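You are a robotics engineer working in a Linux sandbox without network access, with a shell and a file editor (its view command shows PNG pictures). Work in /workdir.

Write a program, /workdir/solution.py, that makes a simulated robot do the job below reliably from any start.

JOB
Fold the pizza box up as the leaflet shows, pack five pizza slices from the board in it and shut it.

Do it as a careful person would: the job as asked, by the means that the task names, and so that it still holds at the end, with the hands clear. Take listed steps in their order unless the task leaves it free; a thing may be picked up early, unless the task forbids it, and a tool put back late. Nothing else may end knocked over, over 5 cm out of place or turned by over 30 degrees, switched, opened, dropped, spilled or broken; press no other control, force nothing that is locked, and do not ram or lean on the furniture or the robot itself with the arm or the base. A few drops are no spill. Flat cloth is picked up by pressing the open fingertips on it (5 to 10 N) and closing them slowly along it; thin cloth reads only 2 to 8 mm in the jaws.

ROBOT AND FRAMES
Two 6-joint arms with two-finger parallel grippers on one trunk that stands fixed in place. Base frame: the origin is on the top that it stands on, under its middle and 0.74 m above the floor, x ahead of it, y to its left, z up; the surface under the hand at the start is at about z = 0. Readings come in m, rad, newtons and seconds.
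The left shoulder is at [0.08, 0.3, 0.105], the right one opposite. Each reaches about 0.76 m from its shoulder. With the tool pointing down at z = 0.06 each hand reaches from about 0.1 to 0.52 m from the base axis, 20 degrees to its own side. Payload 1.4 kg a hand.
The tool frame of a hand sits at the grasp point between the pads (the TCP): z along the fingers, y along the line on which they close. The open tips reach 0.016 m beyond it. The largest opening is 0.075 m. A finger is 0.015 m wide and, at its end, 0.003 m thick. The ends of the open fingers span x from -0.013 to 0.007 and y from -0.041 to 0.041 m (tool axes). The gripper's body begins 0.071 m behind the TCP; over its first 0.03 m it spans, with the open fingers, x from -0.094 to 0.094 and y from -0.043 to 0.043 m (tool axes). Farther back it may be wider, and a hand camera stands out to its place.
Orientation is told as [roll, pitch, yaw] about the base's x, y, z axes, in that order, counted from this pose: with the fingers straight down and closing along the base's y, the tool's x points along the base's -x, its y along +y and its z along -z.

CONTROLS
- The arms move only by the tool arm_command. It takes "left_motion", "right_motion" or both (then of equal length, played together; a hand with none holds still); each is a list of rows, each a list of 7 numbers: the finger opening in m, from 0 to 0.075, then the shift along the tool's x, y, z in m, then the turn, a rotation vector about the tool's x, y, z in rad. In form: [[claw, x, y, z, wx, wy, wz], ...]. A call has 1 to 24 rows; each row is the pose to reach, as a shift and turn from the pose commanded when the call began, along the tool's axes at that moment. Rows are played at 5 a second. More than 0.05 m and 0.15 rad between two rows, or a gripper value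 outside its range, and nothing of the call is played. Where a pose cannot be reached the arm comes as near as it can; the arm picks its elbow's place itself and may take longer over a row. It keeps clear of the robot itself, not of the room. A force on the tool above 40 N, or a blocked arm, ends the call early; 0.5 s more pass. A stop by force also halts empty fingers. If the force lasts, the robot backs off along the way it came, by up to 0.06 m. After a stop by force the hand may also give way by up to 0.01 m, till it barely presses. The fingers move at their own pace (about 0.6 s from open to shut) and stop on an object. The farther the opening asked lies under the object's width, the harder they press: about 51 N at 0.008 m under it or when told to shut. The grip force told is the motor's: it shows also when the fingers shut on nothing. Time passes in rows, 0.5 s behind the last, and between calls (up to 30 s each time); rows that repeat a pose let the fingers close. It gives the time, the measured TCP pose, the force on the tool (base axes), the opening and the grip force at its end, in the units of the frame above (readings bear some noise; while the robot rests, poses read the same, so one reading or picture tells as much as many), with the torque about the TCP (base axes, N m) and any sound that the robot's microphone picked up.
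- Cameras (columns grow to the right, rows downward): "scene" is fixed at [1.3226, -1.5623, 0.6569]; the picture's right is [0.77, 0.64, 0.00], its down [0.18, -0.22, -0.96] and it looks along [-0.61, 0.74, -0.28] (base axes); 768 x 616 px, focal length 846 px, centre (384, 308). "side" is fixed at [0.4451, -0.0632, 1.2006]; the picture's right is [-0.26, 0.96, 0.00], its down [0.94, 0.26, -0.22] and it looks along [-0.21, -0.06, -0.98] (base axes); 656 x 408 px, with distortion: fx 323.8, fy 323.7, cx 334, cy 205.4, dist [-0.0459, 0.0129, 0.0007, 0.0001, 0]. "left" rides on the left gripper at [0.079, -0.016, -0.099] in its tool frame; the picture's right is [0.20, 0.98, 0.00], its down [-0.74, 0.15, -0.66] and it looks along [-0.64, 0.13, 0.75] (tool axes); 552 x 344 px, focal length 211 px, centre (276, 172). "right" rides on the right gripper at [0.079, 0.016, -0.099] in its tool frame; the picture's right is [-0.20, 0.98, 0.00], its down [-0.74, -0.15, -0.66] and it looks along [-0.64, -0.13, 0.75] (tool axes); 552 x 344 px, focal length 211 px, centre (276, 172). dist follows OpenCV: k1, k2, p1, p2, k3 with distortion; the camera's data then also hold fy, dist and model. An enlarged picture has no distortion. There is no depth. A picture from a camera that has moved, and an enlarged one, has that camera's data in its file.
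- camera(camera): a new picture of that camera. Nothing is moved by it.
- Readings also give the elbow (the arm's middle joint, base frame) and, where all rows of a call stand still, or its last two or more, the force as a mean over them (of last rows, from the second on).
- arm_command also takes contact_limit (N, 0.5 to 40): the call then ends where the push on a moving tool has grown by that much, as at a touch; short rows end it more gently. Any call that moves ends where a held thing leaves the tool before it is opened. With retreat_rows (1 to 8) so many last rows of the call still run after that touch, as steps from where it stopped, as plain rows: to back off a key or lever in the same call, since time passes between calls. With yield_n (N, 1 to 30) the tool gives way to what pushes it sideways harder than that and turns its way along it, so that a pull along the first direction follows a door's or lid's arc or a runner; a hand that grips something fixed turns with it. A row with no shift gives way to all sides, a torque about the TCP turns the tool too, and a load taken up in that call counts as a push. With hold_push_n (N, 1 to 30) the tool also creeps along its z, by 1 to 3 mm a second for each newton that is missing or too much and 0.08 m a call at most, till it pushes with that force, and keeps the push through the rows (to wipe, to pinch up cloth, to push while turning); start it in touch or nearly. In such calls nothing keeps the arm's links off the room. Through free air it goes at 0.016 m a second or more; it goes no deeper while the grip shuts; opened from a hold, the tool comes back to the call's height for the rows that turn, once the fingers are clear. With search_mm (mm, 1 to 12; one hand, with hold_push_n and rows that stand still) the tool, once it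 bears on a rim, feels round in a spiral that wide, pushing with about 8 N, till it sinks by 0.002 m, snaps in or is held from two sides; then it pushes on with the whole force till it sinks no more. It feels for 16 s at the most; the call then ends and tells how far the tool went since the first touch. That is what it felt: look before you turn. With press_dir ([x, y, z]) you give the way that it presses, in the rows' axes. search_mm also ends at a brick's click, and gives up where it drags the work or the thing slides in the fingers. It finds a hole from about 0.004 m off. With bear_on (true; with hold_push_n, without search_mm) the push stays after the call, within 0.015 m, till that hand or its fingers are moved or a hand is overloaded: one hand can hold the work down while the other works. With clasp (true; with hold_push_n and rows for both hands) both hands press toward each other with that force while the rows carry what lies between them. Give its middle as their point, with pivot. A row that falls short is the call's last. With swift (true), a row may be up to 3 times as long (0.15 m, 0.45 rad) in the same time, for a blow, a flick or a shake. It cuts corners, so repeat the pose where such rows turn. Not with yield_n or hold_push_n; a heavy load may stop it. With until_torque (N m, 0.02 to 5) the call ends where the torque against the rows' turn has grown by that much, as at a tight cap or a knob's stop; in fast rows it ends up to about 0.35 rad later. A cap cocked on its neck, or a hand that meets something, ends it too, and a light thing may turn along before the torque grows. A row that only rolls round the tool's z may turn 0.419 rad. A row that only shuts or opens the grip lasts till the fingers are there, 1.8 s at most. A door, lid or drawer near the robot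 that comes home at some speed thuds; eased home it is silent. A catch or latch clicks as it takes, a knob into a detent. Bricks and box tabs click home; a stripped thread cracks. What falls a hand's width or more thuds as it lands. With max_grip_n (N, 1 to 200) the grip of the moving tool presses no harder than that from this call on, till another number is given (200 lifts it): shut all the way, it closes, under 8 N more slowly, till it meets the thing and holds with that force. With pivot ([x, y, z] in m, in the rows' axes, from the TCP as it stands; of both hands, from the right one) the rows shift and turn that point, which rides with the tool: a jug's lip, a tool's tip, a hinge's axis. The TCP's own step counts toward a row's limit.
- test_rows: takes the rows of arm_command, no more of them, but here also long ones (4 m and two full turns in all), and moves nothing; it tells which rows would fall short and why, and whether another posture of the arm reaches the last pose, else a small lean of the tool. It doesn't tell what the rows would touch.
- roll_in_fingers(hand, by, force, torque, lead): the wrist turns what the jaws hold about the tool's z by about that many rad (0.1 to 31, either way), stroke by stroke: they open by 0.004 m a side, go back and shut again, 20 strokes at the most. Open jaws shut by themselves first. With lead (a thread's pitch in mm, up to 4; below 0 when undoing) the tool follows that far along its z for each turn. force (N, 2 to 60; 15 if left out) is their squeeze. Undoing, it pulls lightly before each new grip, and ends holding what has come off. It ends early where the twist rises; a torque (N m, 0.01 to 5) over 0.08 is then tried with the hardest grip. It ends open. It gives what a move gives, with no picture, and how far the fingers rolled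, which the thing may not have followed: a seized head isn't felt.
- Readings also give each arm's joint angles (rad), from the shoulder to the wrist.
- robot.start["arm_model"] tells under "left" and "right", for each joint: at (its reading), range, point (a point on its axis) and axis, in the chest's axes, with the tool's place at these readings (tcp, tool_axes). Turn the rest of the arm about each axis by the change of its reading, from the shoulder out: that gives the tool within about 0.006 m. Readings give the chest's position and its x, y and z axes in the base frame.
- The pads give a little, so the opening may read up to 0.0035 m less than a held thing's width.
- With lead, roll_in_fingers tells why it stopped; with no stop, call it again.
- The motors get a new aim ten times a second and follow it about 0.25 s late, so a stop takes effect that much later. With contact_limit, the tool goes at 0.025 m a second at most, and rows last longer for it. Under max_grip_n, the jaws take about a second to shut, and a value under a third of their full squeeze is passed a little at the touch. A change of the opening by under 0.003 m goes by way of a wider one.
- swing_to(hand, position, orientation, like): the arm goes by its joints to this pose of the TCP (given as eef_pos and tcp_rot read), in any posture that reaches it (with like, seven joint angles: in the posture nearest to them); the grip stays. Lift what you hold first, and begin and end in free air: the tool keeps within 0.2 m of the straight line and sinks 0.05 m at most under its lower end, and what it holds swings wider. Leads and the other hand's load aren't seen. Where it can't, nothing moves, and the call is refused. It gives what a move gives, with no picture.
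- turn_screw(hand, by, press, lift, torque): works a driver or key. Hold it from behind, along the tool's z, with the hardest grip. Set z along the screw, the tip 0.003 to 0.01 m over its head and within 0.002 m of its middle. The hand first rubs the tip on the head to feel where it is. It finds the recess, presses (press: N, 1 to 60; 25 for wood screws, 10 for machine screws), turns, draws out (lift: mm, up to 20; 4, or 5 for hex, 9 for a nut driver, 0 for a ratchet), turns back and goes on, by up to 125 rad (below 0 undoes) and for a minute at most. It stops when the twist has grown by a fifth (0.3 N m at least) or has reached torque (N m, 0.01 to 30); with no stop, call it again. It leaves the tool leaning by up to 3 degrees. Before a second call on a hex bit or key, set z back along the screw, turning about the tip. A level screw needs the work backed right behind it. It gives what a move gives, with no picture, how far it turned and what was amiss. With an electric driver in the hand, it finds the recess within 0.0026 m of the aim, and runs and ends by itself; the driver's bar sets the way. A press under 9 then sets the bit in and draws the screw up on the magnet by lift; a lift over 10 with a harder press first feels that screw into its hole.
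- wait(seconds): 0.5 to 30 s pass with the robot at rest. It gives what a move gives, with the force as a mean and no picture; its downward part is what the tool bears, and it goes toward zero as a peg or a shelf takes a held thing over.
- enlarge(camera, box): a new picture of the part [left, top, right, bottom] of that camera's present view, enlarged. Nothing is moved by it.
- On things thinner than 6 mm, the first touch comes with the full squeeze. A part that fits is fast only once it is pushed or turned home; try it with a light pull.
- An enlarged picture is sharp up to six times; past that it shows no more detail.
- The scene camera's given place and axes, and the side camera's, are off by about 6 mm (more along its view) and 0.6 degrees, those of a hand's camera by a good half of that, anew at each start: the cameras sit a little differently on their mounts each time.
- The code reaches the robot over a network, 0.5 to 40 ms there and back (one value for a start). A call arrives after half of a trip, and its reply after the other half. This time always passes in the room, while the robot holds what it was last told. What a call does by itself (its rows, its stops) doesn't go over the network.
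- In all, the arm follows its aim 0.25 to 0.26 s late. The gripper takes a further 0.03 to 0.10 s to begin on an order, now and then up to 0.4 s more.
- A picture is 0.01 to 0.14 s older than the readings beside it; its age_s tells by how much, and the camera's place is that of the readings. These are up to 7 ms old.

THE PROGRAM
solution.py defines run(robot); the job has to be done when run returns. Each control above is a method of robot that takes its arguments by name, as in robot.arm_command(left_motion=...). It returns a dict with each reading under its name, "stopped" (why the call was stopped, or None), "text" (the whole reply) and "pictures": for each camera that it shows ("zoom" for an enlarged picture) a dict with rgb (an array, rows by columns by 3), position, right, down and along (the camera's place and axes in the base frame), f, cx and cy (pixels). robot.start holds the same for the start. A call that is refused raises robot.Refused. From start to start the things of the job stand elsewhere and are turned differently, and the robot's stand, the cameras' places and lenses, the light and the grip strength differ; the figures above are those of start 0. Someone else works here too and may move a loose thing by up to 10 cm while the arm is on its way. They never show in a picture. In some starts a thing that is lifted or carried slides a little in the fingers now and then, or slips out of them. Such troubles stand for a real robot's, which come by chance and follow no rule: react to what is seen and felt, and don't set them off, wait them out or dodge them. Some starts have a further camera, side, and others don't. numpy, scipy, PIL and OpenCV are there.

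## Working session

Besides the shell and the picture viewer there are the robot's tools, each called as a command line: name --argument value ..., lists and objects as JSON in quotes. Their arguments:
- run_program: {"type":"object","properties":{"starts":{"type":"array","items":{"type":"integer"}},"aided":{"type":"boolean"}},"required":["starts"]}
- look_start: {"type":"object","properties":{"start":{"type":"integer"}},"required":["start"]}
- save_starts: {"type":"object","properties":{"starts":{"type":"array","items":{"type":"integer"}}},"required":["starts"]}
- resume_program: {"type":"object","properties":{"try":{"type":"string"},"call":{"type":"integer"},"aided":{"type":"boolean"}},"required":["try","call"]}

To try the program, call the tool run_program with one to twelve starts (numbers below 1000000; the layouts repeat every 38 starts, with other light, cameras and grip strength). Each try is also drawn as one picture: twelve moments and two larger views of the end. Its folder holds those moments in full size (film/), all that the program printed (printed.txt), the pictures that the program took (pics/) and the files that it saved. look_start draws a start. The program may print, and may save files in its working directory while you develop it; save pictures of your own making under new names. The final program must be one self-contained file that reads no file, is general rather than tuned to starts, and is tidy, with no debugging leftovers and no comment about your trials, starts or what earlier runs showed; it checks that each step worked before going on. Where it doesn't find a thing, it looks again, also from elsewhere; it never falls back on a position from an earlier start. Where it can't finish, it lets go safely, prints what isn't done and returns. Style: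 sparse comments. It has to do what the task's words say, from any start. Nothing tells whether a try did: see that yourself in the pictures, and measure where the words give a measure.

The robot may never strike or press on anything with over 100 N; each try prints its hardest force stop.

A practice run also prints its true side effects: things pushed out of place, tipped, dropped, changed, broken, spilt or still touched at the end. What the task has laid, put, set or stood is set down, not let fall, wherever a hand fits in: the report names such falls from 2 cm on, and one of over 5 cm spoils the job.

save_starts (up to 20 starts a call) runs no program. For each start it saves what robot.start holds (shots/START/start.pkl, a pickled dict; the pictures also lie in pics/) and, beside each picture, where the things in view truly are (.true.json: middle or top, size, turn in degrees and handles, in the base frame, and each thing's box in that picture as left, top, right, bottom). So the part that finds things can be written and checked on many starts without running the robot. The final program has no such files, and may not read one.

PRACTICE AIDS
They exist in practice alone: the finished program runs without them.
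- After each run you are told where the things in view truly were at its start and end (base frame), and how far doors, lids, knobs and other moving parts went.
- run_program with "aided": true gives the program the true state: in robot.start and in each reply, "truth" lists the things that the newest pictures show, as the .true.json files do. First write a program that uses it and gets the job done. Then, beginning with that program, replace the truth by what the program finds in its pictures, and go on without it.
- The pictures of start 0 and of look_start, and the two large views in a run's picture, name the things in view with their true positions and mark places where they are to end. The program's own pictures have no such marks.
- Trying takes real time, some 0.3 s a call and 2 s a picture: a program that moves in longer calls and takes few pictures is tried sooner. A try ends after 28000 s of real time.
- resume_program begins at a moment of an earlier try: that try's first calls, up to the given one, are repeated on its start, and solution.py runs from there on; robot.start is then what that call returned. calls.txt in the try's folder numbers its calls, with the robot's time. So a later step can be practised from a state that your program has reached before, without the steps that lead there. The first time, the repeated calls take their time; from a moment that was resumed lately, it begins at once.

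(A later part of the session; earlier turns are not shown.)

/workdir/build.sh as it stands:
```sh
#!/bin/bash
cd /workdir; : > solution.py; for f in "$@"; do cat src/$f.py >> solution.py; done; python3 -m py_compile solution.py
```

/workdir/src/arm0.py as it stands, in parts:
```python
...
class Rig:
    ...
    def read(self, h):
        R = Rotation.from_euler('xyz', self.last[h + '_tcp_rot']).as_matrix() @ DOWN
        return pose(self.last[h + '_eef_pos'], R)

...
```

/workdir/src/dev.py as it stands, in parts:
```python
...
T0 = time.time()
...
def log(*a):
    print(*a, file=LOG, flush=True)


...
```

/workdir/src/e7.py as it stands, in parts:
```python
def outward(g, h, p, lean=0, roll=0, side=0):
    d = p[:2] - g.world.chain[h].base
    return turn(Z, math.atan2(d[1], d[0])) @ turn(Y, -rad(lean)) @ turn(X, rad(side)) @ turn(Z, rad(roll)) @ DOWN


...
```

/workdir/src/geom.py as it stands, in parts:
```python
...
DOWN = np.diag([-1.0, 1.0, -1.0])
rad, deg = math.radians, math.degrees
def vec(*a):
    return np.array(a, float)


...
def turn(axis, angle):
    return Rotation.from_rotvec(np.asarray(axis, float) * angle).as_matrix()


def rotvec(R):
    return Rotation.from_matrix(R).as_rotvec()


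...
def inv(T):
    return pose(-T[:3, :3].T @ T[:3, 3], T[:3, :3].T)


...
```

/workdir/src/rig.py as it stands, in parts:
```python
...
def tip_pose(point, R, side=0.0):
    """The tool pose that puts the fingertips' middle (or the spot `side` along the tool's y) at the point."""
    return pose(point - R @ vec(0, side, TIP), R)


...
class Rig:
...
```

```bash
cd /workdir; cat src/ex.py src/ex3.py src/ex4.py src/ex5.py src/e15.py
```

```text
def outward(g, h, p, lean=0, roll=0, side=0):
    d = p[:2] - g.world.chain[h].base
    return turn(Z, math.atan2(d[1], d[0])) @ turn(Y, -rad(lean)) @ turn(X, rad(side)) @ turn(Z, rad(roll)) @ DOWN


def touch(g, h, T, jaw, want=5):
    dz = 0.0
    g.move(h, Step(shifted(T, 0.008 * Z), jaw), rest=1)
    for k in range(5):
        g.move(h, Step(shifted(T, dz * Z), jaw, -want * Z), pace=0.004, rest=1)
        f = g.now[h + '_force'][2]
        if abs(f - want) < 2:
            break
        dz += np.clip((f - want) / 3000, -0.002, 0.003)
    show(g, h, 'touch')
    return dz



def refit(g, hands):
    w = g.world
    w.loosen(0.015, 0.06)
    for k, v in TRUTH['folds'].items():
        w.assume(w.index(k), rad(v), 0.03 if abs(v) > 1 else 0)
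    log('fit', round(w.fit([g.view(h) for h in hands]), 2), w.x[:3] * [1e3, 1e3, 57.3])


def pry(g, h, H, out, L, a, flip, top, N=20, grip=14):
    along = np.cross(Z, out)
    R0 = axes(-Z, flip * out)
    A = H - a * out + THICK * Z
    span = L + a
    dz = 0
    def at(phi, w, lift=0.0, force=0, jaw=None):
        R = turn(along, -phi) @ R0
        return Step(tip_pose(A + (lift + dz) * Z, R, -flip * w / 2), w if jaw is None else jaw, -force * Z, A)
    w0 = min(0.075, span + 0.006)
    phi0 = -math.asin(THICK / w0) - 0.01
    g.move(h, at(phi0, w0, 0.04))
    dz = touch(g, h, at(phi0, w0).T, w0, 7)
    g.move(h, at(phi0, span, 0, 14, 0), pace=0.003, rest=2, max_grip_n=7); show(g, h, 'shut')
    width = lambda phi: a * math.cos(phi) + math.sqrt(L * L - (a * math.sin(phi)) ** 2)
    g.move(h, at(phi0, span, 0, N, 0), *[at(rad(p), width(rad(p)), 0, N, 0) for p in np.arange(3, top + 1, 7)], max_grip_n=grip); show(g, h, 'roll')
    g.move(h, at(rad(top), width(rad(top)), 0, 3, 0.075), rest=1)
    g.move(h, at(rad(top), 0.075, 0.01), at(rad(10), 0.075, 0.07)); show(g, h, 'off')


def room_of(g, h, steps):
    return g.world.chain[h].joints([s.T for s in steps])[1].min()


def travel(g, h, step, top=0.075):
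    chain = g.world.chain[h]
    def raised(T):
        low = min(apply(T, (0, s * 0.04, TIP))[2] for s in (1, -1))
        return shifted(T, max(0, top - low) * Z)
    A, B = raised(g.aim[h].T), raised(step.T)
    (qa, qb), room = chain.joints([A, B])
    n = max(1, math.ceil(np.abs(qb - qa).max() / 0.14))
    path = [chain.forward(qa + (qb - qa) * k / n) for k in range(n + 1)]
    g.move(h, Step(A), *[Step(raised(T), step.jaw) for T in path[1:]], step, pace=0.04, twist=0.145, max_grip_n=200)


def look(g, h, point=None, height=0.1):
    w = g.world
    if point is not None:
        r = np.linalg.norm(point[:2] - w.chain[h].base)
        travel(g, h, Step(tip_pose(point + height * Z, outward(g, h, point, np.interp(r, [0.3, 0.5], [0, 25]))), 0.075))
    g.move(h, g.aim[h].T)
    view = g.view(h)
    find_box(g, h)
    w.loosen(0.012, 0.05)
    for k, v in TRUTH['folds'].items():
        w.assume(w.index(k), rad(v), 0.05 if abs(v) > 1 else 0)
    share = w.fit([view])
    b = TRUTH['box']
    log('   fit', round(share, 2), 'err', (w.x[:2] - b['centre'][:2]) * 1e3, round(deg(wrap(w.x[2] - rad(b['yaw'] - 90))), 1))


def angle(name):
    return TRUTH['folds'].get(name, 0) + (TRUTH['folds'].get('rim', 0) if name == 'inner' else 0)


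class Lever:
    def __init__(self, B, name, s, flip):
        p = PANELS['rim' if name == 'inner' else name]
        self.along = B[:3, :3] @ p['axis']
        self.out = np.cross(Z, self.along)
        self.H = apply(B, p['point'] * (1, 1, 0) + s * np.abs(p['axis']))
        self.L = {'side': 0.0492, 'wing': 0.0411, 'flap': 0.0413, 'inne': 0.0537}[name[:4]]
        self.flip, self.R0 = flip, axes(-Z, flip * self.out)
        self.dz = 0.0

    def at(self, a, phi, w, press=0, jaw=None, lift=0.0, push=0):
        A = self.H - a * self.out + (THICK + lift + self.dz) * Z
        R = turn(self.along, rad(phi)) @ self.R0
        return Step(tip_pose(A, R, -self.flip * w / 2), w if jaw is None else jaw, -press * Z - push * self.out, A)

    def width(self, a, phi, bite):
        s = min(0.99, (a * math.sin(rad(phi)) + bite) / self.L)
        return a * math.cos(rad(phi)) + self.L * math.sqrt(1 - s * s)


def feel(g, h, step, spot, height):
    """Touch down; returns the height error that remains."""
    g.move(h, Step(shifted(step.T, 0.006 * Z), step.jaw), rest=1)
    f0 = g.now[h + '_force'][2]
    for dz in np.arange(0, -0.016, -0.003):
        g.move(h, Step(shifted(step.T, dz * Z), step.jaw, -7 * Z), pace=0.004, rest=1)
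        f = g.now[h + '_force'][2] - f0
        if f > 3.5:
            break
    before = apply(g.tool(h), spot)[2] + 0.00015 * f - height
    g.world.felt(h, g.now, spot, height - 0.00015 * f, 0.0007)
    after = apply(g.tool(h), spot)[2] + 0.00015 * f - height
    g.aim[h] = Step(g.tool(h), step.jaw, -7 * Z)
    log(f'   feel f0={f0:.1f} f={f:.1f} dz={dz*1e3:.0f} err {before*1e3:.1f} -> {after*1e3:.1f}')
    return after


def best(g, h, name, s, make):
    return max((Lever(g.world.box(), name, s, f) for f in (1, -1)), key=lambda lv: room_of(g, h, make(lv)))


def lever(g, h, name, s, top=48, N=20, grip=None, push=3):
    rest = angle(name)
    flat = rest < 8
    lv = best(g, h, name, s, lambda lv: [lv.at(0.02, p, 0.06) for p in (0, top)])
    bite = 0.0 if flat else lv.L * math.sin(rad(rest))
    a = min(0.028, 0.067 - lv.L * math.cos(rad(rest)))
    phi0 = -3.0 if flat else 0.0
    grip = grip or (12 if flat else 8)
    travel(g, h, lv.at(a, phi0, 0.075, lift=0.02))
    lv.dz = feel(g, h, lv.at(a, phi0, 0.075), (0, -lv.flip * 0.0375, TIP), THICK)
    g.move(h, lv.at(a, phi0, lv.width(a, phi0, bite), 14, 0), pace=0.003, rest=2, max_grip_n=7); show(g, h, 'shut')
    g.move(h, *[lv.at(a, p, lv.width(a, p, bite), N, 0, push=push) for p in np.linspace(phi0, top, 8)], max_grip_n=grip, rest=1); show(g, h, 'roll')
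    wd = lv.width(a, top, bite)
    g.move(h, lv.at(a, top, wd, 3, 0.075), lv.at(a, top - 10, 0.075, lift=0.004), lv.at(a, 15, 0.075, lift=0.01), lv.at(0.01, 0, 0.075, lift=0.07)); show(g, h, 'off')


def pinch_roll(g, h, name, s, top=45, hold=3):
    rest = angle(name)
    lv = best(g, h, name, s, lambda lv: [lv.at(0.0, p, 0.003) for p in (0, top)])
    w0 = lv.L * math.cos(rad(rest)) + 0.018
    travel(g, h, lv.at(0.007, 0, w0, lift=0.005))
    g.move(h, lv.at(0.007, 0, w0, jaw=0, lift=0.005), lv.at(0.0015, 0, 0.003, jaw=0, lift=0.007), pace=0.005, rest=2, max_grip_n=30); show(g, h, 'pinch')
    T = g.aim[h].T
    H = lv.H + 0.0015 * Z
    g.move(h, *[Step(about(H, lv.along, rad(p)) @ T, 0) for p in np.linspace(0, top, 7)[1:]], rest=5 * hold, max_grip_n=200); show(g, h, 'over')
    back = about(H, lv.along, rad(-10)) @ T
    g.move(h, *[Step(about(H, lv.along, rad(p)) @ T, 0) for p in np.linspace(top, -10, 8)[1:]], Step(back, 0.03), Step(back, 0.03), Step(shifted(back, -0.06 * back[:3, 2]))); show(g, h, 'off')


def ear_roll(g, h, name, top=150, hold=2, lean=6, radius=0.035, depth=0.022):
    w = g.world
    side = PANELS[name]['parent']
    sign = 1 if name[-1] == '+' else -1
    def frame(side_angle, ear_angle):
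        return w.box() @ panel_frames({side: rad(side_angle), name: rad(ear_angle)})[name]
    def at(side_angle, ear_angle, flip, jaw, up=0.0):
        F = frame(side_angle, ear_angle)
        p = apply(F, (math.copysign(0.0758 + radius, PANELS[name]['point'][0]), sign * (0.1739 - depth), THICK / 2))
        R = turn(w.box()[:3, 0], sign * rad(90 - lean - side_angle)) @ axes(-sign * F[:3, 1], flip * F[:3, 2])
        return Step(tip_pose(p - up * R[:, 2], R), jaw)
    s0, e0 = angle(side), angle(name)
    flip = max((1, -1), key=lambda f: room_of(g, h, [at(90 - lean, e, f, 0) for e in np.linspace(e0, top, 8)]))
    log('ear', name, flip, round(room_of(g, h, [at(90 - lean, e, flip, 0) for e in np.linspace(e0, top, 8)]), 2))
    travel(g, h, at(s0, e0, flip, 0.04, 0.04))
    g.move(h, at(s0, e0, flip, 0.04), rest=1)
    g.move(h, at(90 - lean, e0, flip, 0), rest=3, max_grip_n=30); show(g, h, 'pinch')
    for a, b in ((e0, 45), (45, 90), (90, top)):
        g.move(h, *[at(90 - lean, e, flip, 0) for e in np.arange(a + 7.5, b + 1, 7.5)], twist=0.145); show(g, h, f'at{b}')
    g.call('wait', seconds=hold)
    g.move(h, *[at(90 - lean, e, flip, 0) for e in np.arange(top - 7.5, 84, -7.5)], at(90 - lean, 85, flip, 0.025), at(90 - lean, 85, flip, 0.025), at(90 - lean, 85, flip, 0.025, 0.05), twist=0.145); show(g, h, 'off')


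def other(h):
    return HANDS[1 - HANDS.index(h)]


def things(g):
    b = TRUTH['board']
    return [(flat_pose(*b['centre'][:2], rad(b['yaw'])), vec(-0.1175, -0.15, 0), vec(0.1175, 0.15, 0.034))]


def posture(g, h, T=None):
    return g.world.chain[h].joints([g.aim[h].T if T is None else T])[0][0]


def space(g, h, without=(), folds=None):
    w, o = g.world, other(h)
    return Space(card_slabs(w.box(), folds or w.folds(), without) + things(g), [arm_balls(w.chain[o], posture(g, o), g.aim[o].jaw)])


def travel(g, h, step, rest=0):
    chain = g.world.chain[h]
    if not g.synced[h]:
        g.swing(h, g.aim[h].T)
    route = free_path(chain, space(g, h), posture(g, h), posture(g, h, step.T), max(step.jaw, g.aim[h].jaw))
    if route is None:
        raise RuntimeError('no path')
    g.move(h, *[Step(T, step.jaw) for T in chain.forward(joint_path(route, 0.13))[1:]], pace=0.045, twist=0.145, rest=rest, max_grip_n=200)


def sweep_balls(g, h, steps):
    chain = g.world.chain[h]
    q, room = chain.joints([s.T for s in steps])
    return arm_balls(chain, q, max(s.jaw for s in steps)), room.min()


def find_hold(g, h, spots, avoid, folds=None):
    w = g.world
    chain = w.chain[h]
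    Ts, cost = [], []
    for p, extra in spots:
        p = apply(w.box(), (*p, THICK))
        for lean in (0, 12, 24, 34):
            for roll in (0, 50, -50, 95, -95):
                Ts.append(tip_pose(p, outward(g, h, p, lean, roll)))
                cost.append(extra + lean / 60 + abs(roll) / 500)
    Ts, cost = np.array(Ts), np.array(cost)
    q, room = chain.joints(Ts)
    ok = (room > 0.1) & (chain.joints(Ts + pose((0, 0, 0.05)) - np.eye(4))[1] > 0.03)
    Ts, cost, q = Ts[ok], cost[ok], q[ok]
    balls = arm_balls(chain, q, 0.0)
    folds = folds or w.folds()
    flat = [n for n, T in panel_frames(folds).items() if T[2, 2] > 0.99]
    free = Space(card_slabs(w.box(), folds, flat) + things(g)).clearance(balls)
    free[:, :52] = np.minimum(free[:, :52], Space([], [own_base(chain)]).clearance(balls[:, :52]))
    free[:, :FINGERS] = np.maximum(free[:, :FINGERS], np.where(free[:, :FINGERS] >= balls[:, :FINGERS, 2] - balls[:, :FINGERS, 3] - 1e-6, 1, -1))
    apart = Space([], [avoid.reshape(-1, 4)]).clearance(balls + (0, 0, 0, 0))[:, :]
    apart = np.where(apart >= balls[..., 2] - balls[..., 3] - 1e-6, 1, apart).min(1)
    free = free.min(1)
    cost += 40 * np.maximum(0, 0.02 - free) + 30 * np.maximum(0, 0.035 - apart) + 100 * (np.minimum(free, apart) < 0.005)
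    i = np.argmin(cost)
    return cost[i], Ts[i]


def hold(g, h, T, force=18):
    travel(g, h, Step(shifted(T, 0.03 * Z), 0))
    g.move(h, Step(shifted(T, 0.005 * Z), 0), Step(T, 0, -force * Z), pace=0.01, rest=1); show(g, h, 'hold')


def let_go(g, h):
    T = g.aim[h].T
    g.move(h, Step(T), Step(shifted(T, 0.05 * Z)))


def ear_path(g, h, name, yaw, tilt, top=150, radius=0.038, depth=0.02):
    w = g.world
    B = w.box()
    side, sign, end = PANELS[name]['parent'], (1 if name[-1] == '+' else -1), (1 if name[0] == 'e' else -1)
    ahead = unit(vec(*(apply(B, (end * 0.08, sign * 0.11, 0))[:2] - w.chain[h].base), 0))
    R = turn(np.cross(ahead, Z), rad(tilt)) @ B[:3, :3] @ turn(Z, rad(yaw) + (0 if end > 0 else math.pi)) @ DOWN
    section = np.array([(x, y, 0) for x in (-0.004 - depth, 0.007) for y in (-0.007, 0.007)] + [(x, y, depth) for x in (-0.004, 0.006) for y in (-0.003, 0.003)])
    def at(s, e, off=0.0, up=0.0):
        F = B @ panel_frames({side: rad(s), name: rad(e)})[name]
        p = apply(F, (end * (0.0758 + radius), sign * 0.1739, 0))
        n = unit(-F[:3, 2] * (1, 1, 0))
        p = p + n * (off + (section @ R.T @ -n).max())
        p[2] = 0.047 + up
        return Step(tip_pose(p + depth * R[:, 2], R), 0)
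    s0, e0 = angle(side), angle(name)
    lean = lambda e: np.interp(e, [0, 60, 120, 160], [95, 92, 80, 70])
    go = [at(lean(e), e) for e in np.arange(e0 + 10, top + 1, 10)]
    return [at(s0, e0, 0.01, 0.035), at(s0, e0, 0.01)], go, [at(s0, e) for e in np.arange(top - 15, 75, -20)] + [at(s0, 70, 0.006), at(s0, 70, 0.006, 0.035)]


def push_ear(g, name, spots):
    options = []
    for h in HANDS:
      for tilt in (0, 12, 24):
        for yaw in (0, 30, -30, 60, -60, 90, -90):
            parts = ear_path(g, h, name, yaw, tilt)
            balls, room = sweep_balls(g, h, sum(parts, []))
            options.append((min(room, 0.15) - abs(yaw) / 3000 - tilt / 500, h, yaw, tilt, parts, balls))
    room, worker, yaw, tilt, (near, go, back), balls = max(options, key=lambda o: o[0])
    log(name, worker, 'yaw', yaw, 'tilt', tilt, 'room', round(room, 2))
    o = other(worker)
    T = find_hold(g, o, spots, balls)[1]
    aside(g, o)
    travel(g, worker, near[0])
    hold(g, o, T)
    g.move(worker, near[1], *go, pace=0.012, rest=5); show(g, worker, f'push')
    g.move(worker, *back, pace=0.02); show(g, worker, 'off')
    let_go(g, o)
    return worker


def aside(g, h):
    s = 1 if h == 'left' else -1
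    travel(g, h, Step(pose((0.27, 0.36 * s, 0.13), DOWN), 0))


def set_up(g, worker, first, T, force=18):
    o = other(worker)
    def clear(h, step):
        return space(g, h).clearance(arm_balls(g.world.chain[h], posture(g, h, step.T), step.jaw))[FINGERS:].min() > 0.012
    if g.aim[o].wrench.any() and gap(g.aim[o].T, T)[0] < 1e-6:
        return travel(g, worker, first)
    for h in HANDS:
        if g.aim[h].wrench.any():
            let_go(g, h)
    if not clear(o, Step(T, 0)):
        if not clear(worker, first):
            aside(g, o)
        travel(g, worker, first)
        hold(g, o, T, force)
    else:
        hold(g, o, T, force)
        travel(g, worker, first)


def pick_hold(g, o, spots, balls, folds=None):
    if g.aim[o].wrench.any():
        mine = arm_balls(g.world.chain[o], posture(g, o), 0.0)
        if Space([], [balls.reshape(-1, 4)]).clearance(mine)[FINGERS:].min() > 0.02:
            return -0.5, g.aim[o].T
    return find_hold(g, o, spots, balls, folds)


def own_base(chain):
    p = chain.point[0]
    return np.array([(*p[:2], z, 0.075) for z in (0.0, 0.04, 0.08)])


def ear_steps(g, name, flip, s0, e0, e1, top, lean=5, radius=0.036, depth=0.02):
    w = g.world
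    B = w.box()
    side, sign, end = PANELS[name]['parent'], (1 if name[-1] == '+' else -1), (1 if name[0] == 'e' else -1)
    def at(s, e, jaw, up=0.0, facing=None):
        F = B @ panel_frames({side: rad(s), name: rad(e)})[name]
        G = B @ panel_frames({side: rad(90 - lean), name: rad(e if facing is None else facing)})[name]
        R = axes(-sign * G[:3, 1], flip * G[:3, 2])
        return Step(tip_pose(apply(F, (end * (0.0758 + radius), sign * (0.1739 - depth), THICK / 2)) + up * Z, R), jaw)
    s1 = 90 - lean
    rest = min(top, 0.59 * (top - 15) + 8)
    near = [at(s0, e0, 0.044, 0.032, e1), at(s0, e0, 0.044, 0, e1)]
    grip = [at(s1, e1, 0)]
    go = [at(s1, e, 0) for e in np.linspace(e1, top, 2 + int((top - e1) / 8))[1:]]
    rest = max(rest, e1)
    back = [at(s1, e, 0) for e in np.linspace(top, rest, 2 + int((top - rest) / 8))[1:]]
    return near, grip, go, back, [at(s1, rest, 0.04), at(s1 - 4, rest, 0.04), at(s1 - 4, rest, 0.04, 0.032)]


def ear_stroke(g, name, spots, holding):
    s0, e0 = angle(PANELS[name]['parent']), angle(name)
    options = []
    for h in HANDS:
        for flip in (1, -1):
            es = np.arange(e0, 151, 5.0)
            steps = [ear_steps(g, name, flip, s0, e, e, e + 1)[1][0] for e in es]
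            ok = g.world.chain[h].joints([s.T for s in steps])[1] > 0.1
            if not ok[:5].any():
                continue
            i = np.argmax(ok)
            j = i + np.argmin(np.r_[ok[i:], False]) - 1
            parts = ear_steps(g, name, flip, s0, e0, es[i], es[j])
            balls, room = sweep_balls(g, h, sum(parts, []))
            if room > 0.03:
                cost, T = pick_hold(g, other(h), spots, balls)
                options.append((es[j] - (es[i] - e0) / 2 - 20 * cost, h, es[i], es[j], parts, T))
    _, worker, e1, top, (near, grip, go, back, off), T = max(options, key=lambda o: o[0])
    log(name, worker, round(e0), round(e1), round(top))
    set_up(g, worker, near[0], T)
    g.move(worker, near[1], rest=1)
    g.move(worker, *grip, rest=2, max_grip_n=40); show(g, worker, 'pinch')
    g.move(worker, *go, twist=0.145, rest=4); show(g, worker, 'turned')
    g.move(worker, *back, *off, twist=0.145); show(g, worker, 'off')
    return worker


def find_box(g, h):
    b = true_box()
    if np.linalg.norm(b[:2, 3] + (0.003, 0.004) - g.world.x[:2]) > 0.008:
        g.world.put_box(shifted(b, vec(0.003, 0.004, 0)))


def drag(g, h, name, target, s=0.0):
    w = g.world
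    B = w.box()
    sign = 1 if name[-1] == '+' else -1
    def grip(flip, a):
        F = panel_frames({name: rad(a)})[name]
        return tip_pose(apply(F, (s, sign * 0.153, THICK / 2)), axes(-Z, flip * Y))
    way = [blend(B, target, k) for k in np.linspace(0, 1, 9)]
    flip = max((1, -1), key=lambda f: room_of(g, h, [Step(b @ grip(f, 90)) for b in way]))
    log('drag', h, name, round(room_of(g, h, [Step(b @ grip(flip, 90)) for b in way]), 2))
    T0, T = grip(flip, angle(name)), grip(flip, 90)
    travel(g, h, Step(shifted(B @ T0, 0.04 * Z), 0.045))
    g.move(h, Step(B @ T0, 0.045), Step(B @ T, 0), rest=3, max_grip_n=40); show(g, h, 'pinch')
    g.move(h, *[Step(b @ T, 0) for b in way], pace=0.02, twist=0.1, rest=1); show(g, h, 'dragged')
    g.move(h, Step(target @ T0, 0.045), Step(target @ T0, 0.045), Step(shifted(target @ T0, 0.05 * Z), 0.045))
    w.put_box(target)


def run(robot):
    g = restore(robot, '021_start1/ck_sides.pkl')
    w = g.world
    g.synced['right'] = False
    g.aim['right'] = Step(shifted(g.tool('right'), 0.02 * Z), 0.03)
    h = 'right'
    for name in ('side+', 'side-'):
        for k in range(6):
            look(g, h, apply(w.box(), PANELS[name]['point']))
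            if angle(name) > 70:
                break
            (lever if angle(name) < 40 else pinch_roll)(g, h, name, 0.0)
    drag(g, h, 'side-', flat_pose(0.27, -0.17, 0.0))
    look(g, h)
    spots = [((u, v), 0.3 * (abs(u) > 0.05)) for u in (-0.18, -0.1, -0.04, 0, 0.04, 0.105, 0.155) for v in (-0.06, 0, 0.06)]
    for name in ('ear-', 'heel-', 'heel+', 'ear+'):
        for k in range(3):
            h = ear_stroke(g, name, spots, other(h))
            look(g, h)
            if angle(name) > 63:
                break
    let_go(g, other(h))
    aside(g, 'left')
    h = 'right'
    look(g, h, apply(w.box(), (0.12, -0.03, 0)))
    checkpoint(g, 'ears')
    for k in range(4):
        lever(g, h, 'inner', -0.02, N=22, grip=14 if angle('inner') < 8 else 10, push=0)
        look(g, h)
        if angle('inner') > 36:
            break
    g.view('scene', w.box()[:3, 3], 0.25)
    checkpoint(g, 'inner')
```

```bash
cd /workdir; ls runs; ls pics; ls start0/pics; ls shots/0/pics; cat start0/pics/000_side.json | head -40; python3 - <<'E'
import json
print(open('shots/0/pics/'+[f for f in __import__('os').listdir('shots/0/pics') if f.endswith('side.true.json')][0]).read()[:3500])
E
```

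```text
002_start0
003_start4
004_start1
005_start1
006_start1
007_start1
008_start1
009_start1
010_start1
011_start1
012_start1
013_start1
014_start1
015_start1
016_start1
017_start1
018_start1
019_start1
020_start1
021_start1
022_start1
023_start0
023_start1
023_start2
023_start3
024_start1
025_start1
026_start1
027_start1
028_start1
all_scene0.png
all_scene1.png
all_side0.png
all_side1.png
f01.png
f04.png
f06.png
f07.png
f08.png
f09.png
f10.png
f11.png
f12.png
f13.png
f14.png
f15.png
f16.png
f17.png
f18.png
f19.png
f20.png
f21.png
f22.png
f23.png
f24.png
f25.png
f26.png
f27.png
f28.png
f29.png
f30.png
f31.png
f32.png
f33.png
leaf.png
m.png
rect.npy
tops.png
000_left.json
000_left.png
000_right.json
000_right.png
000_scene.json
000_scene.png
000_side.json
000_side.png
000_left.json
000_left.png
000_left.true.json
000_right.json
000_right.png
000_right.true.json
000_scene.json
000_scene.png
000_scene.true.json
000_side.json
000_side.png
000_side.true.json
{"position": [0.4451, -0.0632, 1.2006], "right": [-0.2625, 0.9649, 0.0], "down": [0.9417, 0.2562, -0.2181], "along": [-0.2104, -0.0572, -0.9759], "f": 323.8, "cx": 334.0, "cy": 205.4, "fy": 323.7, "dist": [-0.0459, 0.0129, 0.0007, 0.0001, 0], "model": "radial", "age_s": 0.041}{"time_s": 0.0, "things": [{"name": "pizza box", "centre": [0.256, -0.2, 0.002], "size": [0.253, 0.158, 0.003], "yaw": 87.0, "tilt": 0, "foot_top_z": [0.0, 0.003], "box": [271, 191, 349, 250]}, {"name": "pizza slice", "centre": [0.381, 0.085, 0.022], "size": [0.042, 0.105, 0.02], "yaw": -90.0, "tilt": 0, "foot_top_z": [0.012, 0.032], "box": [367, 257, 386, 289]}, {"name": "pizza box inside", "top": [0.254, -0.2, 0.003], "size": [0.226, 0.121], "yaw": 87.0}, {"name": "pizza slice", "centre": [0.243, 0.202, 0.022], "size": [0.042, 0.105, 0.02], "yaw":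 -91.0, "tilt": 0, "foot_top_z": [0.012, 0.032], "box": [407, 228, 425, 259]}, {"name": "pizza slice", "centre": [0.387, 0.168, 0.022], "size": [0.042, 0.105, 0.02], "yaw": -97.0, "tilt": 0, "foot_top_z": [0.012, 0.032], "box": [388, 264, 410, 296]}, {"name": "pizza slice", "centre": [0.237, 0.125, 0.022], "size": [0.042, 0.105, 0.02], "yaw": -95.0, "tilt": 0, "foot_top_z": [0.012, 0.032], "box": [386, 222, 406, 252]}, {"name": "pizza slice", "centre": [0.237, 0.048, 0.022], "size": [0.042, 0.105, 0.02], "yaw": -92.0, "tilt": 0, "foot_top_z": [0.012, 0.032], "box": [366, 216, 385, 247]}, {"name": "pizza box left front ear", "centre": [0.354, -0.355, 0.002], "handles": [[0.377, -0.347, 0.002]], "moves": "turns", "axis": [-0.05, -1.0, 0.0], "pivot": [0.324, -0.355, 0.002], "now": -0.0, "shut_open": [90.0, 0.0], "box": [261, 226, 270, 244]}, {"name": "pizza box inner wall", "centre": [0.415, -0.207, 0.002], "handles": [[0.431, -0.208, 0.002]], "moves": "turns", "axis": [-0.05, -1.0, 0.0], "pivot": [0.39, -0.206, 0.002], "now": -0.0, "shut_open": [90.0, 0.0], "box": [267, 244, 330, 277]}, {"name": "pizza box wall top", "centre": [0.387, -0.206, 0.002], "moves": "turns", "axis": [-0.05, -1.0, 0.0], "pivot": [0.384, -0.206, 0.002], "now": -0.0, "shut_open": [90.0, 0.0], "box": [267, 242, 331, 265]}, {"name": "pizza box front wall", "centre": [0.359, -0.205, 0.002], "moves": "turns", "axis": [-0.05, -1.0, 0.0], "pivot": [0.335, -0.203, 0.002], "now": -0.0, "shut_open": [90.0, 0.0], "box": [266, 229, 336, 263]}, {"name": "pizza box left side", "centre": [0.249, -0.351, 0.002], "moves": "turns", "axis": [-1.0, 0.05, 0.0], "pivot": [0.25, -0.326, 0.002], "now": 0.0, "shut_open": [90.0, 0.0], "box": [262, 188, 284, 228]}, {"name": "board", "centre": [0.312, 0.122, 0.006], "size": [0.235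, 0.3, 0.012], "yaw": -93.0, "tilt": 0, "foot_top_z": [0.0, 0.012], "box": [348, 209, 431, 308]}, {"name": "pizza box right front ear", "centre": [0.367, -0.054, 0.002], "handles": [[0.39, -0.059, 0.002]], "moves": "turns", "axis": [-0.05, -1.0, 0.0], "pivot": [0.338, -0.052, 0.002], "now": -0.0, "shut_open": [90.0, 0.0], "box": [332, 250, 348, 269]}, {"name": "pizza box left back ear", "centre": [0.146, -0.346, 0.002], "handles": [[0.125, -0.335, 0.002]], "moves": "turns", "axis": [0.05, 1.0, 0.0], "pivot": [0.173, -0.348, 0.002], "now": 0.0, "shut_open": [90.0, 0.0], "box": [276, 183, 286, 191]}, {"name": "pizza box back wall", "centre": [0.152, -0.195, 0.002], "moves": "turns", "axis": [0.05, 1.0, 0.0], "pivot": [0.177, -0.196, 0.002], "now": -0.0, "shut_open": [90.0, 0.0], "box": [285, 179, 352, 210]}]}
```

View /workdir/pics/tops.png

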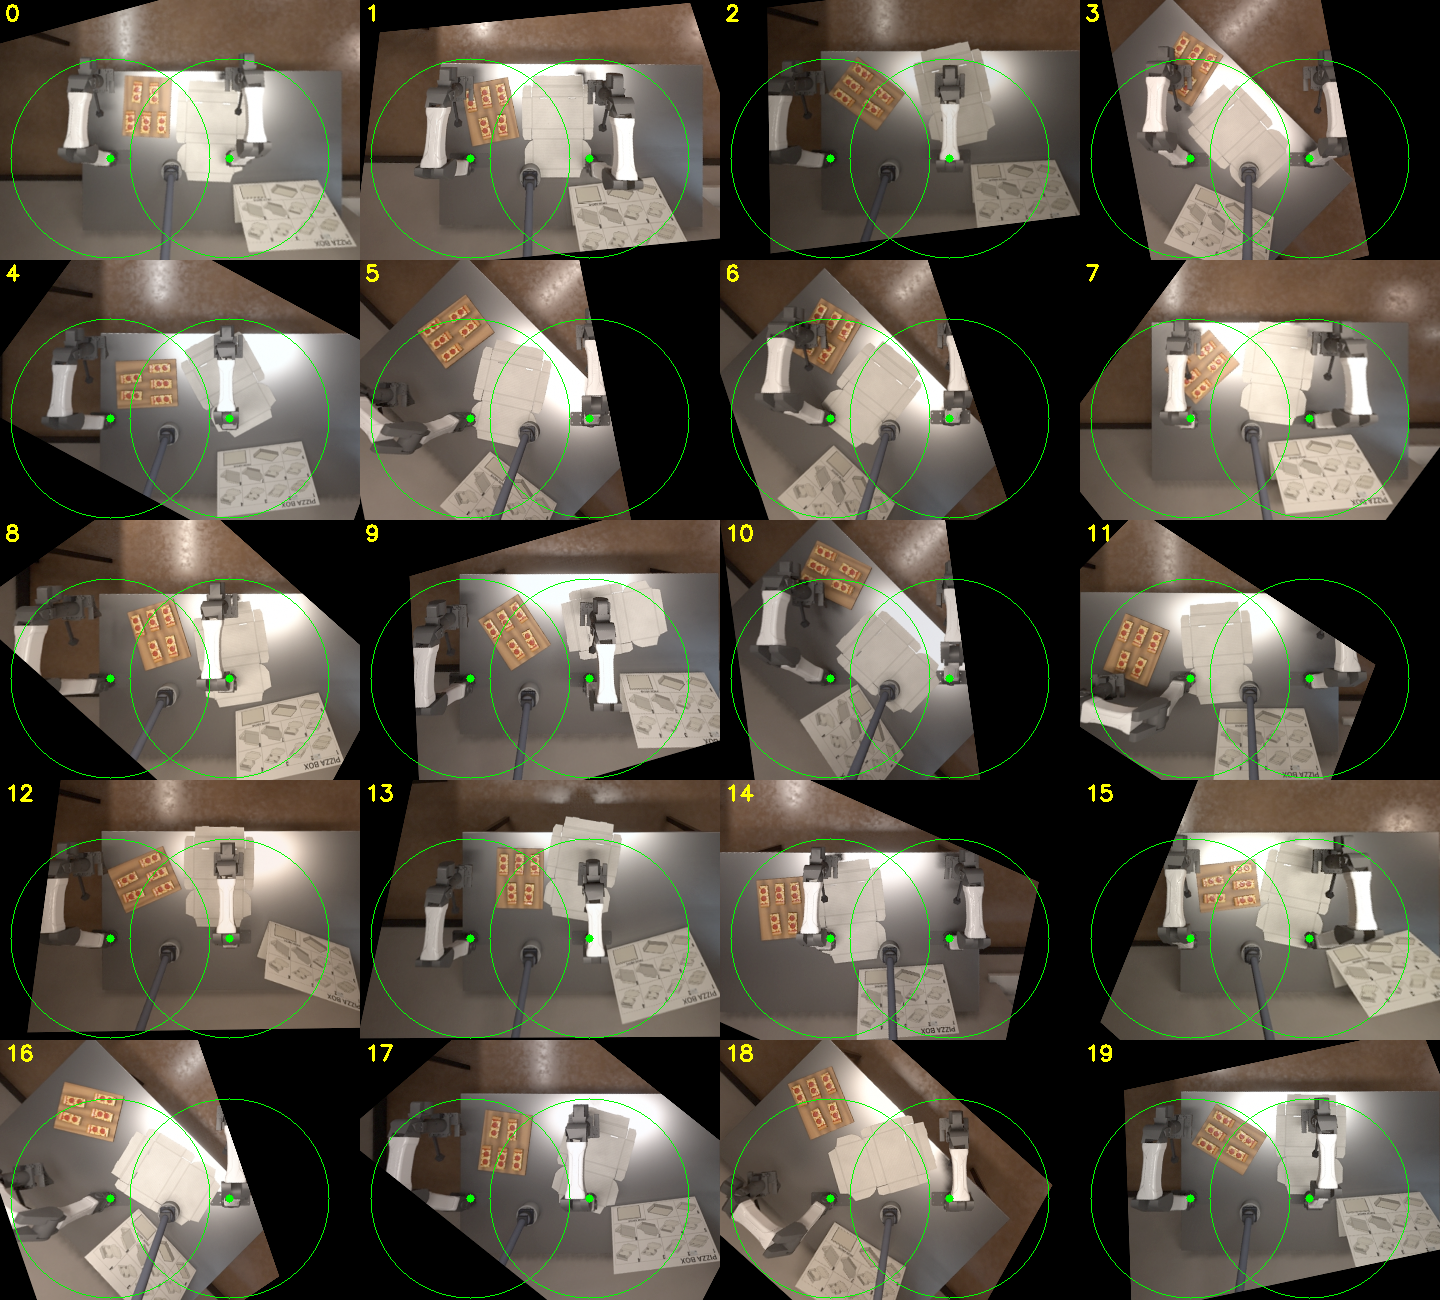

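View /workdir/start0/pics/000_scene.png

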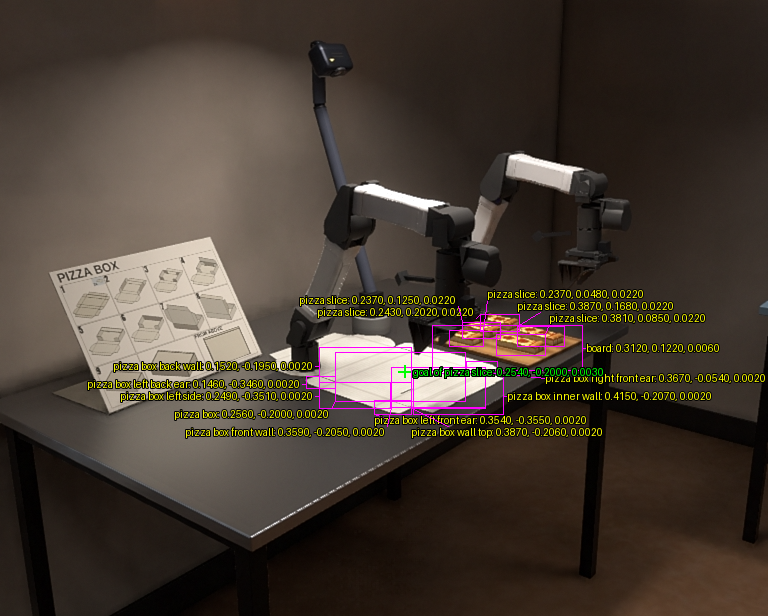

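View /workdir/pics/leaf.png

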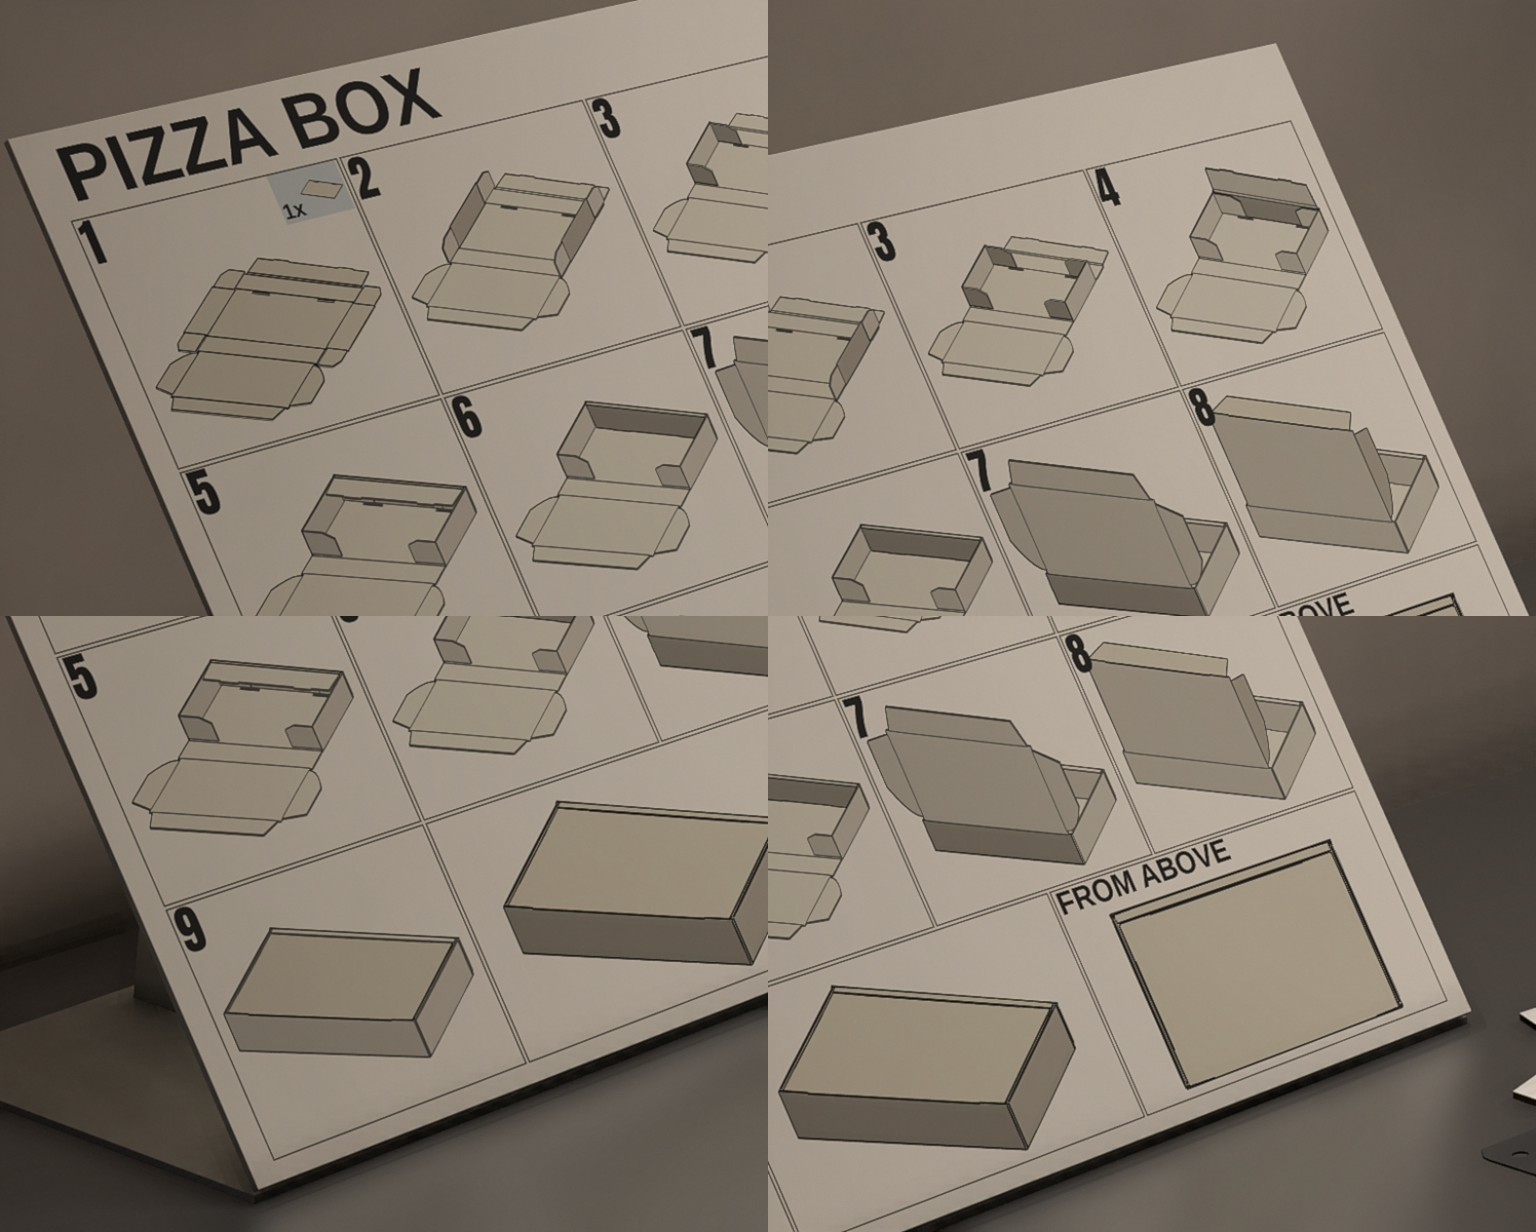

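```bash
cd /workdir; cat runs/028_start1/log.txt | cut -c1-180 | tail -70; cat runs/028_start1/calls.txt | tail -5
```

```text
   fit 0.75 err [2.  6.1] 0.9
   feel f0=1.4 f=7.7 dz=0 err 0.1 -> 0.1
shut r tip=0,130,1 w=51 e=-1,0,0 F=1,-1,18 g=2 box=296,-126,2 1 t0 side+=53 side-=76
roll r tip=1,105,3 w=12 e=-3,0,-1 F=-2,3,20 g=9 ear+=-5 heel+=-5 side+=138
off r tip=4,164,74 w=75 e=3,-1,1 F=-3,-2,-0 g=0 box=297,-127,2 1 t0 ear+=-0 heel+=-0 side+=68
   fit 0.76 err [2.7 4.6] 0.2
pinch r tip=-1,130,10 w=2 e=0,0,-1 F=2,4,2 g=26 box=295,-122,2 0 t0 side+=90
over r tip=-3,118,7 w=2 e=-1,1,-0 F=-0,-2,3 g=26 box=293,-129,2 -1 t0 side+=133
off r tip=32,178,64 w=30 e=9,-7,1 F=-4,-3,-2 g=0 box=301,-117,2 1 t0 side+=75
   fit 0.77 err [1.5 5.6] 0.6
   fit 0.75 err [2.2 4.5] 0.6
drag right side- 0.54
pinch r tip=1,-126,29 w=5 e=0,0,0 F=2,1,5 g=5 box=300,-110,2 1 t0 side-=82
dragged r tip=-37,-176,29 w=2 e=1,-0,-1 F=3,2,5 g=34 box=271,-164,2 -2 t0 side-=88
   fit 0.68 err [3.9 2. ] 0.4
ear- right 0 0 125
hold l tip=-47,72,-5 w=0 e=3,1,0 F=-1,0,27 g=41 side-=75
pinch r tip=111,-129,30 w=3 e=-0,-0,0 F=1,0,3 g=4 side-=83
turned r tip=55,-99,32 w=2 e=-0,0,-1 F=1,0,3 g=34 ear-=124 side-=85
off r tip=90,-95,63 w=40 e=0,-1,-0 F=0,-0,-2 g=0 ear-=64 side-=76
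   fit 0.7 err [3.1 2.4] 0.2
heel- right 0 0 115
   TEXT right hand out of reach, approached as far as the arm can: row 15 (row 15: the arm would meet the robot's body; short by 0.013 m and 0.087 rad)
hold l tip=36,68,-2 w=0 e=2,1,-0 F=-0,1,25 g=40 box=272,-164,2 -2 t0 
   TEXT right hand out of reach, approached as far as the arm can: row 1 (row 1: the arm would meet the robot's body; short by 0.024 m and 0.105 rad)
   TEXT right hand out of reach, approached as far as the arm can: row 1 (row 1: the arm would meet the robot's body; short by 0.023 m and 0.087 rad)
pinch r tip=-84,-138,68 w=10 e=0,0,0 F=9,-2,11 g=0 
   TEXT right hand out of reach, approached as far as the arm can: row 1 (row 1: the arm would meet the robot's body; short by 0.017 m and 0.105 rad)
turned r tip=-85,-139,67 w=0 e=0,0,0 F=4,-1,4 g=26 
   stopped: stopped in row 5 (right hand): the force on the tool passed its limit at 63 N (the readings are from after the
   TEXT stops so far: 1, the hardest at 63 N
   TEXT stopped in row 5 (right hand): the force on the tool passed its limit at 63 N (the readings are from after the stop); the commanded pose is now the measured one
off r tip=-85,-167,65 w=0 e=0,0,0 F=11,-1,13 g=0 
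   fit 0.56 err [3.1 5.1] 0.4
heel- right 0 0 110
   TEXT right hand out of reach, approached as far as the arm can: row 1 (row 1: the arm would meet the robot's body; short by 0.018 m and 0.052 rad)
   TEXT right hand out of reach, approached as far as the arm can: row 1 (row 1: the arm would meet the robot's body; short by 0.027 m and 0.07 rad)
   TEXT right hand out of reach, approached as far as the arm can: row 1 (row 1: the arm would meet the robot's body; short by 0.029 m and 0.07 rad)
pinch r tip=-86,-168,66 w=4 e=0,0,0 F=6,-2,9 g=0 
   TEXT right hand out of reach, approached as far as the arm can: row 1 (row 1: the arm would meet the robot's body; short by 0.021 m and 0.07 rad)
turned r tip=-86,-168,66 w=0 e=0,0,0 F=9,-1,11 g=33 
   stopped: stopped in row 6 (right hand): the force on the tool passed its limit at 55 N (the readings are from after the
   TEXT stops so far: 2, the hardest at 63 N
   TEXT stopped in row 6 (right hand): the force on the tool passed its limit at 55 N (the readings are from after the stop); the commanded pose is now the measured one
off r tip=-90,-191,64 w=3 e=0,0,0 F=12,-1,12 g=0 
   fit 0.7 err [3.7 4.7] 0.3
heel- right 0 0 110
   TEXT right hand out of reach, approached as far as the arm can: row 2 (row 2: the arm would meet the robot's body; short by 0.022 m and 0.087 rad)
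   TEXT right hand out of reach, approached as far as the arm can: row 1 (row 1: the arm would meet the robot's body; short by 0.022 m and 0.07 rad)
   TEXT right hand out of reach, approached as far as the arm can: row 1 (row 1: the arm would meet the robot's body; short by 0.022 m and 0.07 rad)
pinch r tip=-89,-187,65 w=0 e=0,0,0 F=10,-2,9 g=26 
   TEXT right hand out of reach, approached as far as the arm can: row 1 (row 1: the arm would meet the robot's body; short by 0.026 m and 0.087 rad)
turned r tip=-89,-187,65 w=0 e=0,0,0 F=8,-1,9 g=26 
   stopped: stopped in row 13 (right hand): the force on the tool passed its limit at 56 N (the readings are from after th
   TEXT stops so far: 3, the hardest at 63 N
   TEXT stopped in row 13 (right hand): the force on the tool passed its limit at 56 N (the readings are from after the stop); the commanded pose is now the measured one
off r tip=-82,-118,46 w=0 e=0,0,0 F=2,-3,16 g=26 box=272,-164,2 -2 t1 front=-2 heel-=22 side-=93
   fit 0.67 err [3.6 3.1] 0.9
heel+ left 0 0 150
hold r tip=157,-59,-1 w=0 e=-0,0,-0 F=1,-0,24 g=42 box=275,-158,2 -3 t0 heel-=18 side-=76
pinch l tip=-108,124,43 w=10 e=-3,-2,-0 F=-1,2,-1 g=1 heel+=10 side+=84
turned l tip=-48,116,46 w=2 e=-1,-0,-2 F=2,-1,-2 g=35 box=275,-159,3 -2 t0 heel+=148 side+=81
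off l tip=-73,86,81 w=40 e=-4,-3,-0 F=-1,-0,-1 g=0 box=274,-160,2 -2 t0 heel+=78 side+=75
   fit 0.83 err [3.8 2.3] 0.7
157 247.0 s arm_command
158 252.1 s arm_command
159 255.3 s arm_command
160 256.0 s arm_command
161 256.0 s camera
```

```bash
cd /workdir; cat > src/e16.py <<'E'


def run(robot):
    g = Rig(robot)
    h = 'right'
    chain = g.world.chain[h]
    C = g.command[h]
    out = []
    def rows_for(Ts):
        return [[0.075, *D[:3, 3].tolist(), *rotvec(D[:3, :3]).tolist()] for T in Ts for D in [inv(C) @ T]]
    first = True
    for z in (0.01, 0.06, 0.12):
        for lean, side in ((0, 0), (25, 0), (-30, 0), (0, 40), (0, -40)):
            for roll in (-105, -55, 0, 55, 105):
                R = turn(Y, -rad(lean)) @ turn(X, rad(side)) @ turn(Z, rad(roll)) @ DOWN
                Ts = [tip_pose(vec(chain.base[0] + r, chain.base[1], z), R) for r in np.arange(0.30, 0.02, -0.0125)]
                try:
                    r = robot.test_rows(right_motion=rows_for(Ts))
                except robot.Refused as e:
                    log('refused', e); continue
                out.append((np.array(Ts), r['text']))
                if first:
                    log(r['text']); log(list(r)); first = False
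    for x in (0.0, 0.06, 0.12, 0.18):
        for roll in (-60, 0, 60):
            Ts = [tip_pose(p, outward(g, h, p, 0, roll)) for y in np.arange(-0.22, 0.06, 0.0125) for p in [vec(x + (0.1 if y < -0.21 else 0), y, 0.02)]]
            try:
                r = robot.test_rows(right_motion=rows_for(Ts))
                out.append((np.array(Ts), r['text']))
            except robot.Refused as e:
                log('refused', e)
    for yaw in (0,):
        for s in (1, -1):
            Ts = [tip_pose(vec(0.36, -0.3, 0.05), turn(Z, s * a) @ DOWN) for a in np.linspace(1.6, 2.2, 22)]
            r = robot.test_rows(right_motion=rows_for(Ts))
            out.append((np.array(Ts), r['text'])); log(r['text'])
    pickle.dump((out, {k: v for k, v in robot.start.items() if k != 'pictures'}), open('map.pkl', 'wb'))
    log('time', time.time() - T0)
E
./build.sh geom kin card body world space rig dbg dev ex e16
```

```text
(no output)
```

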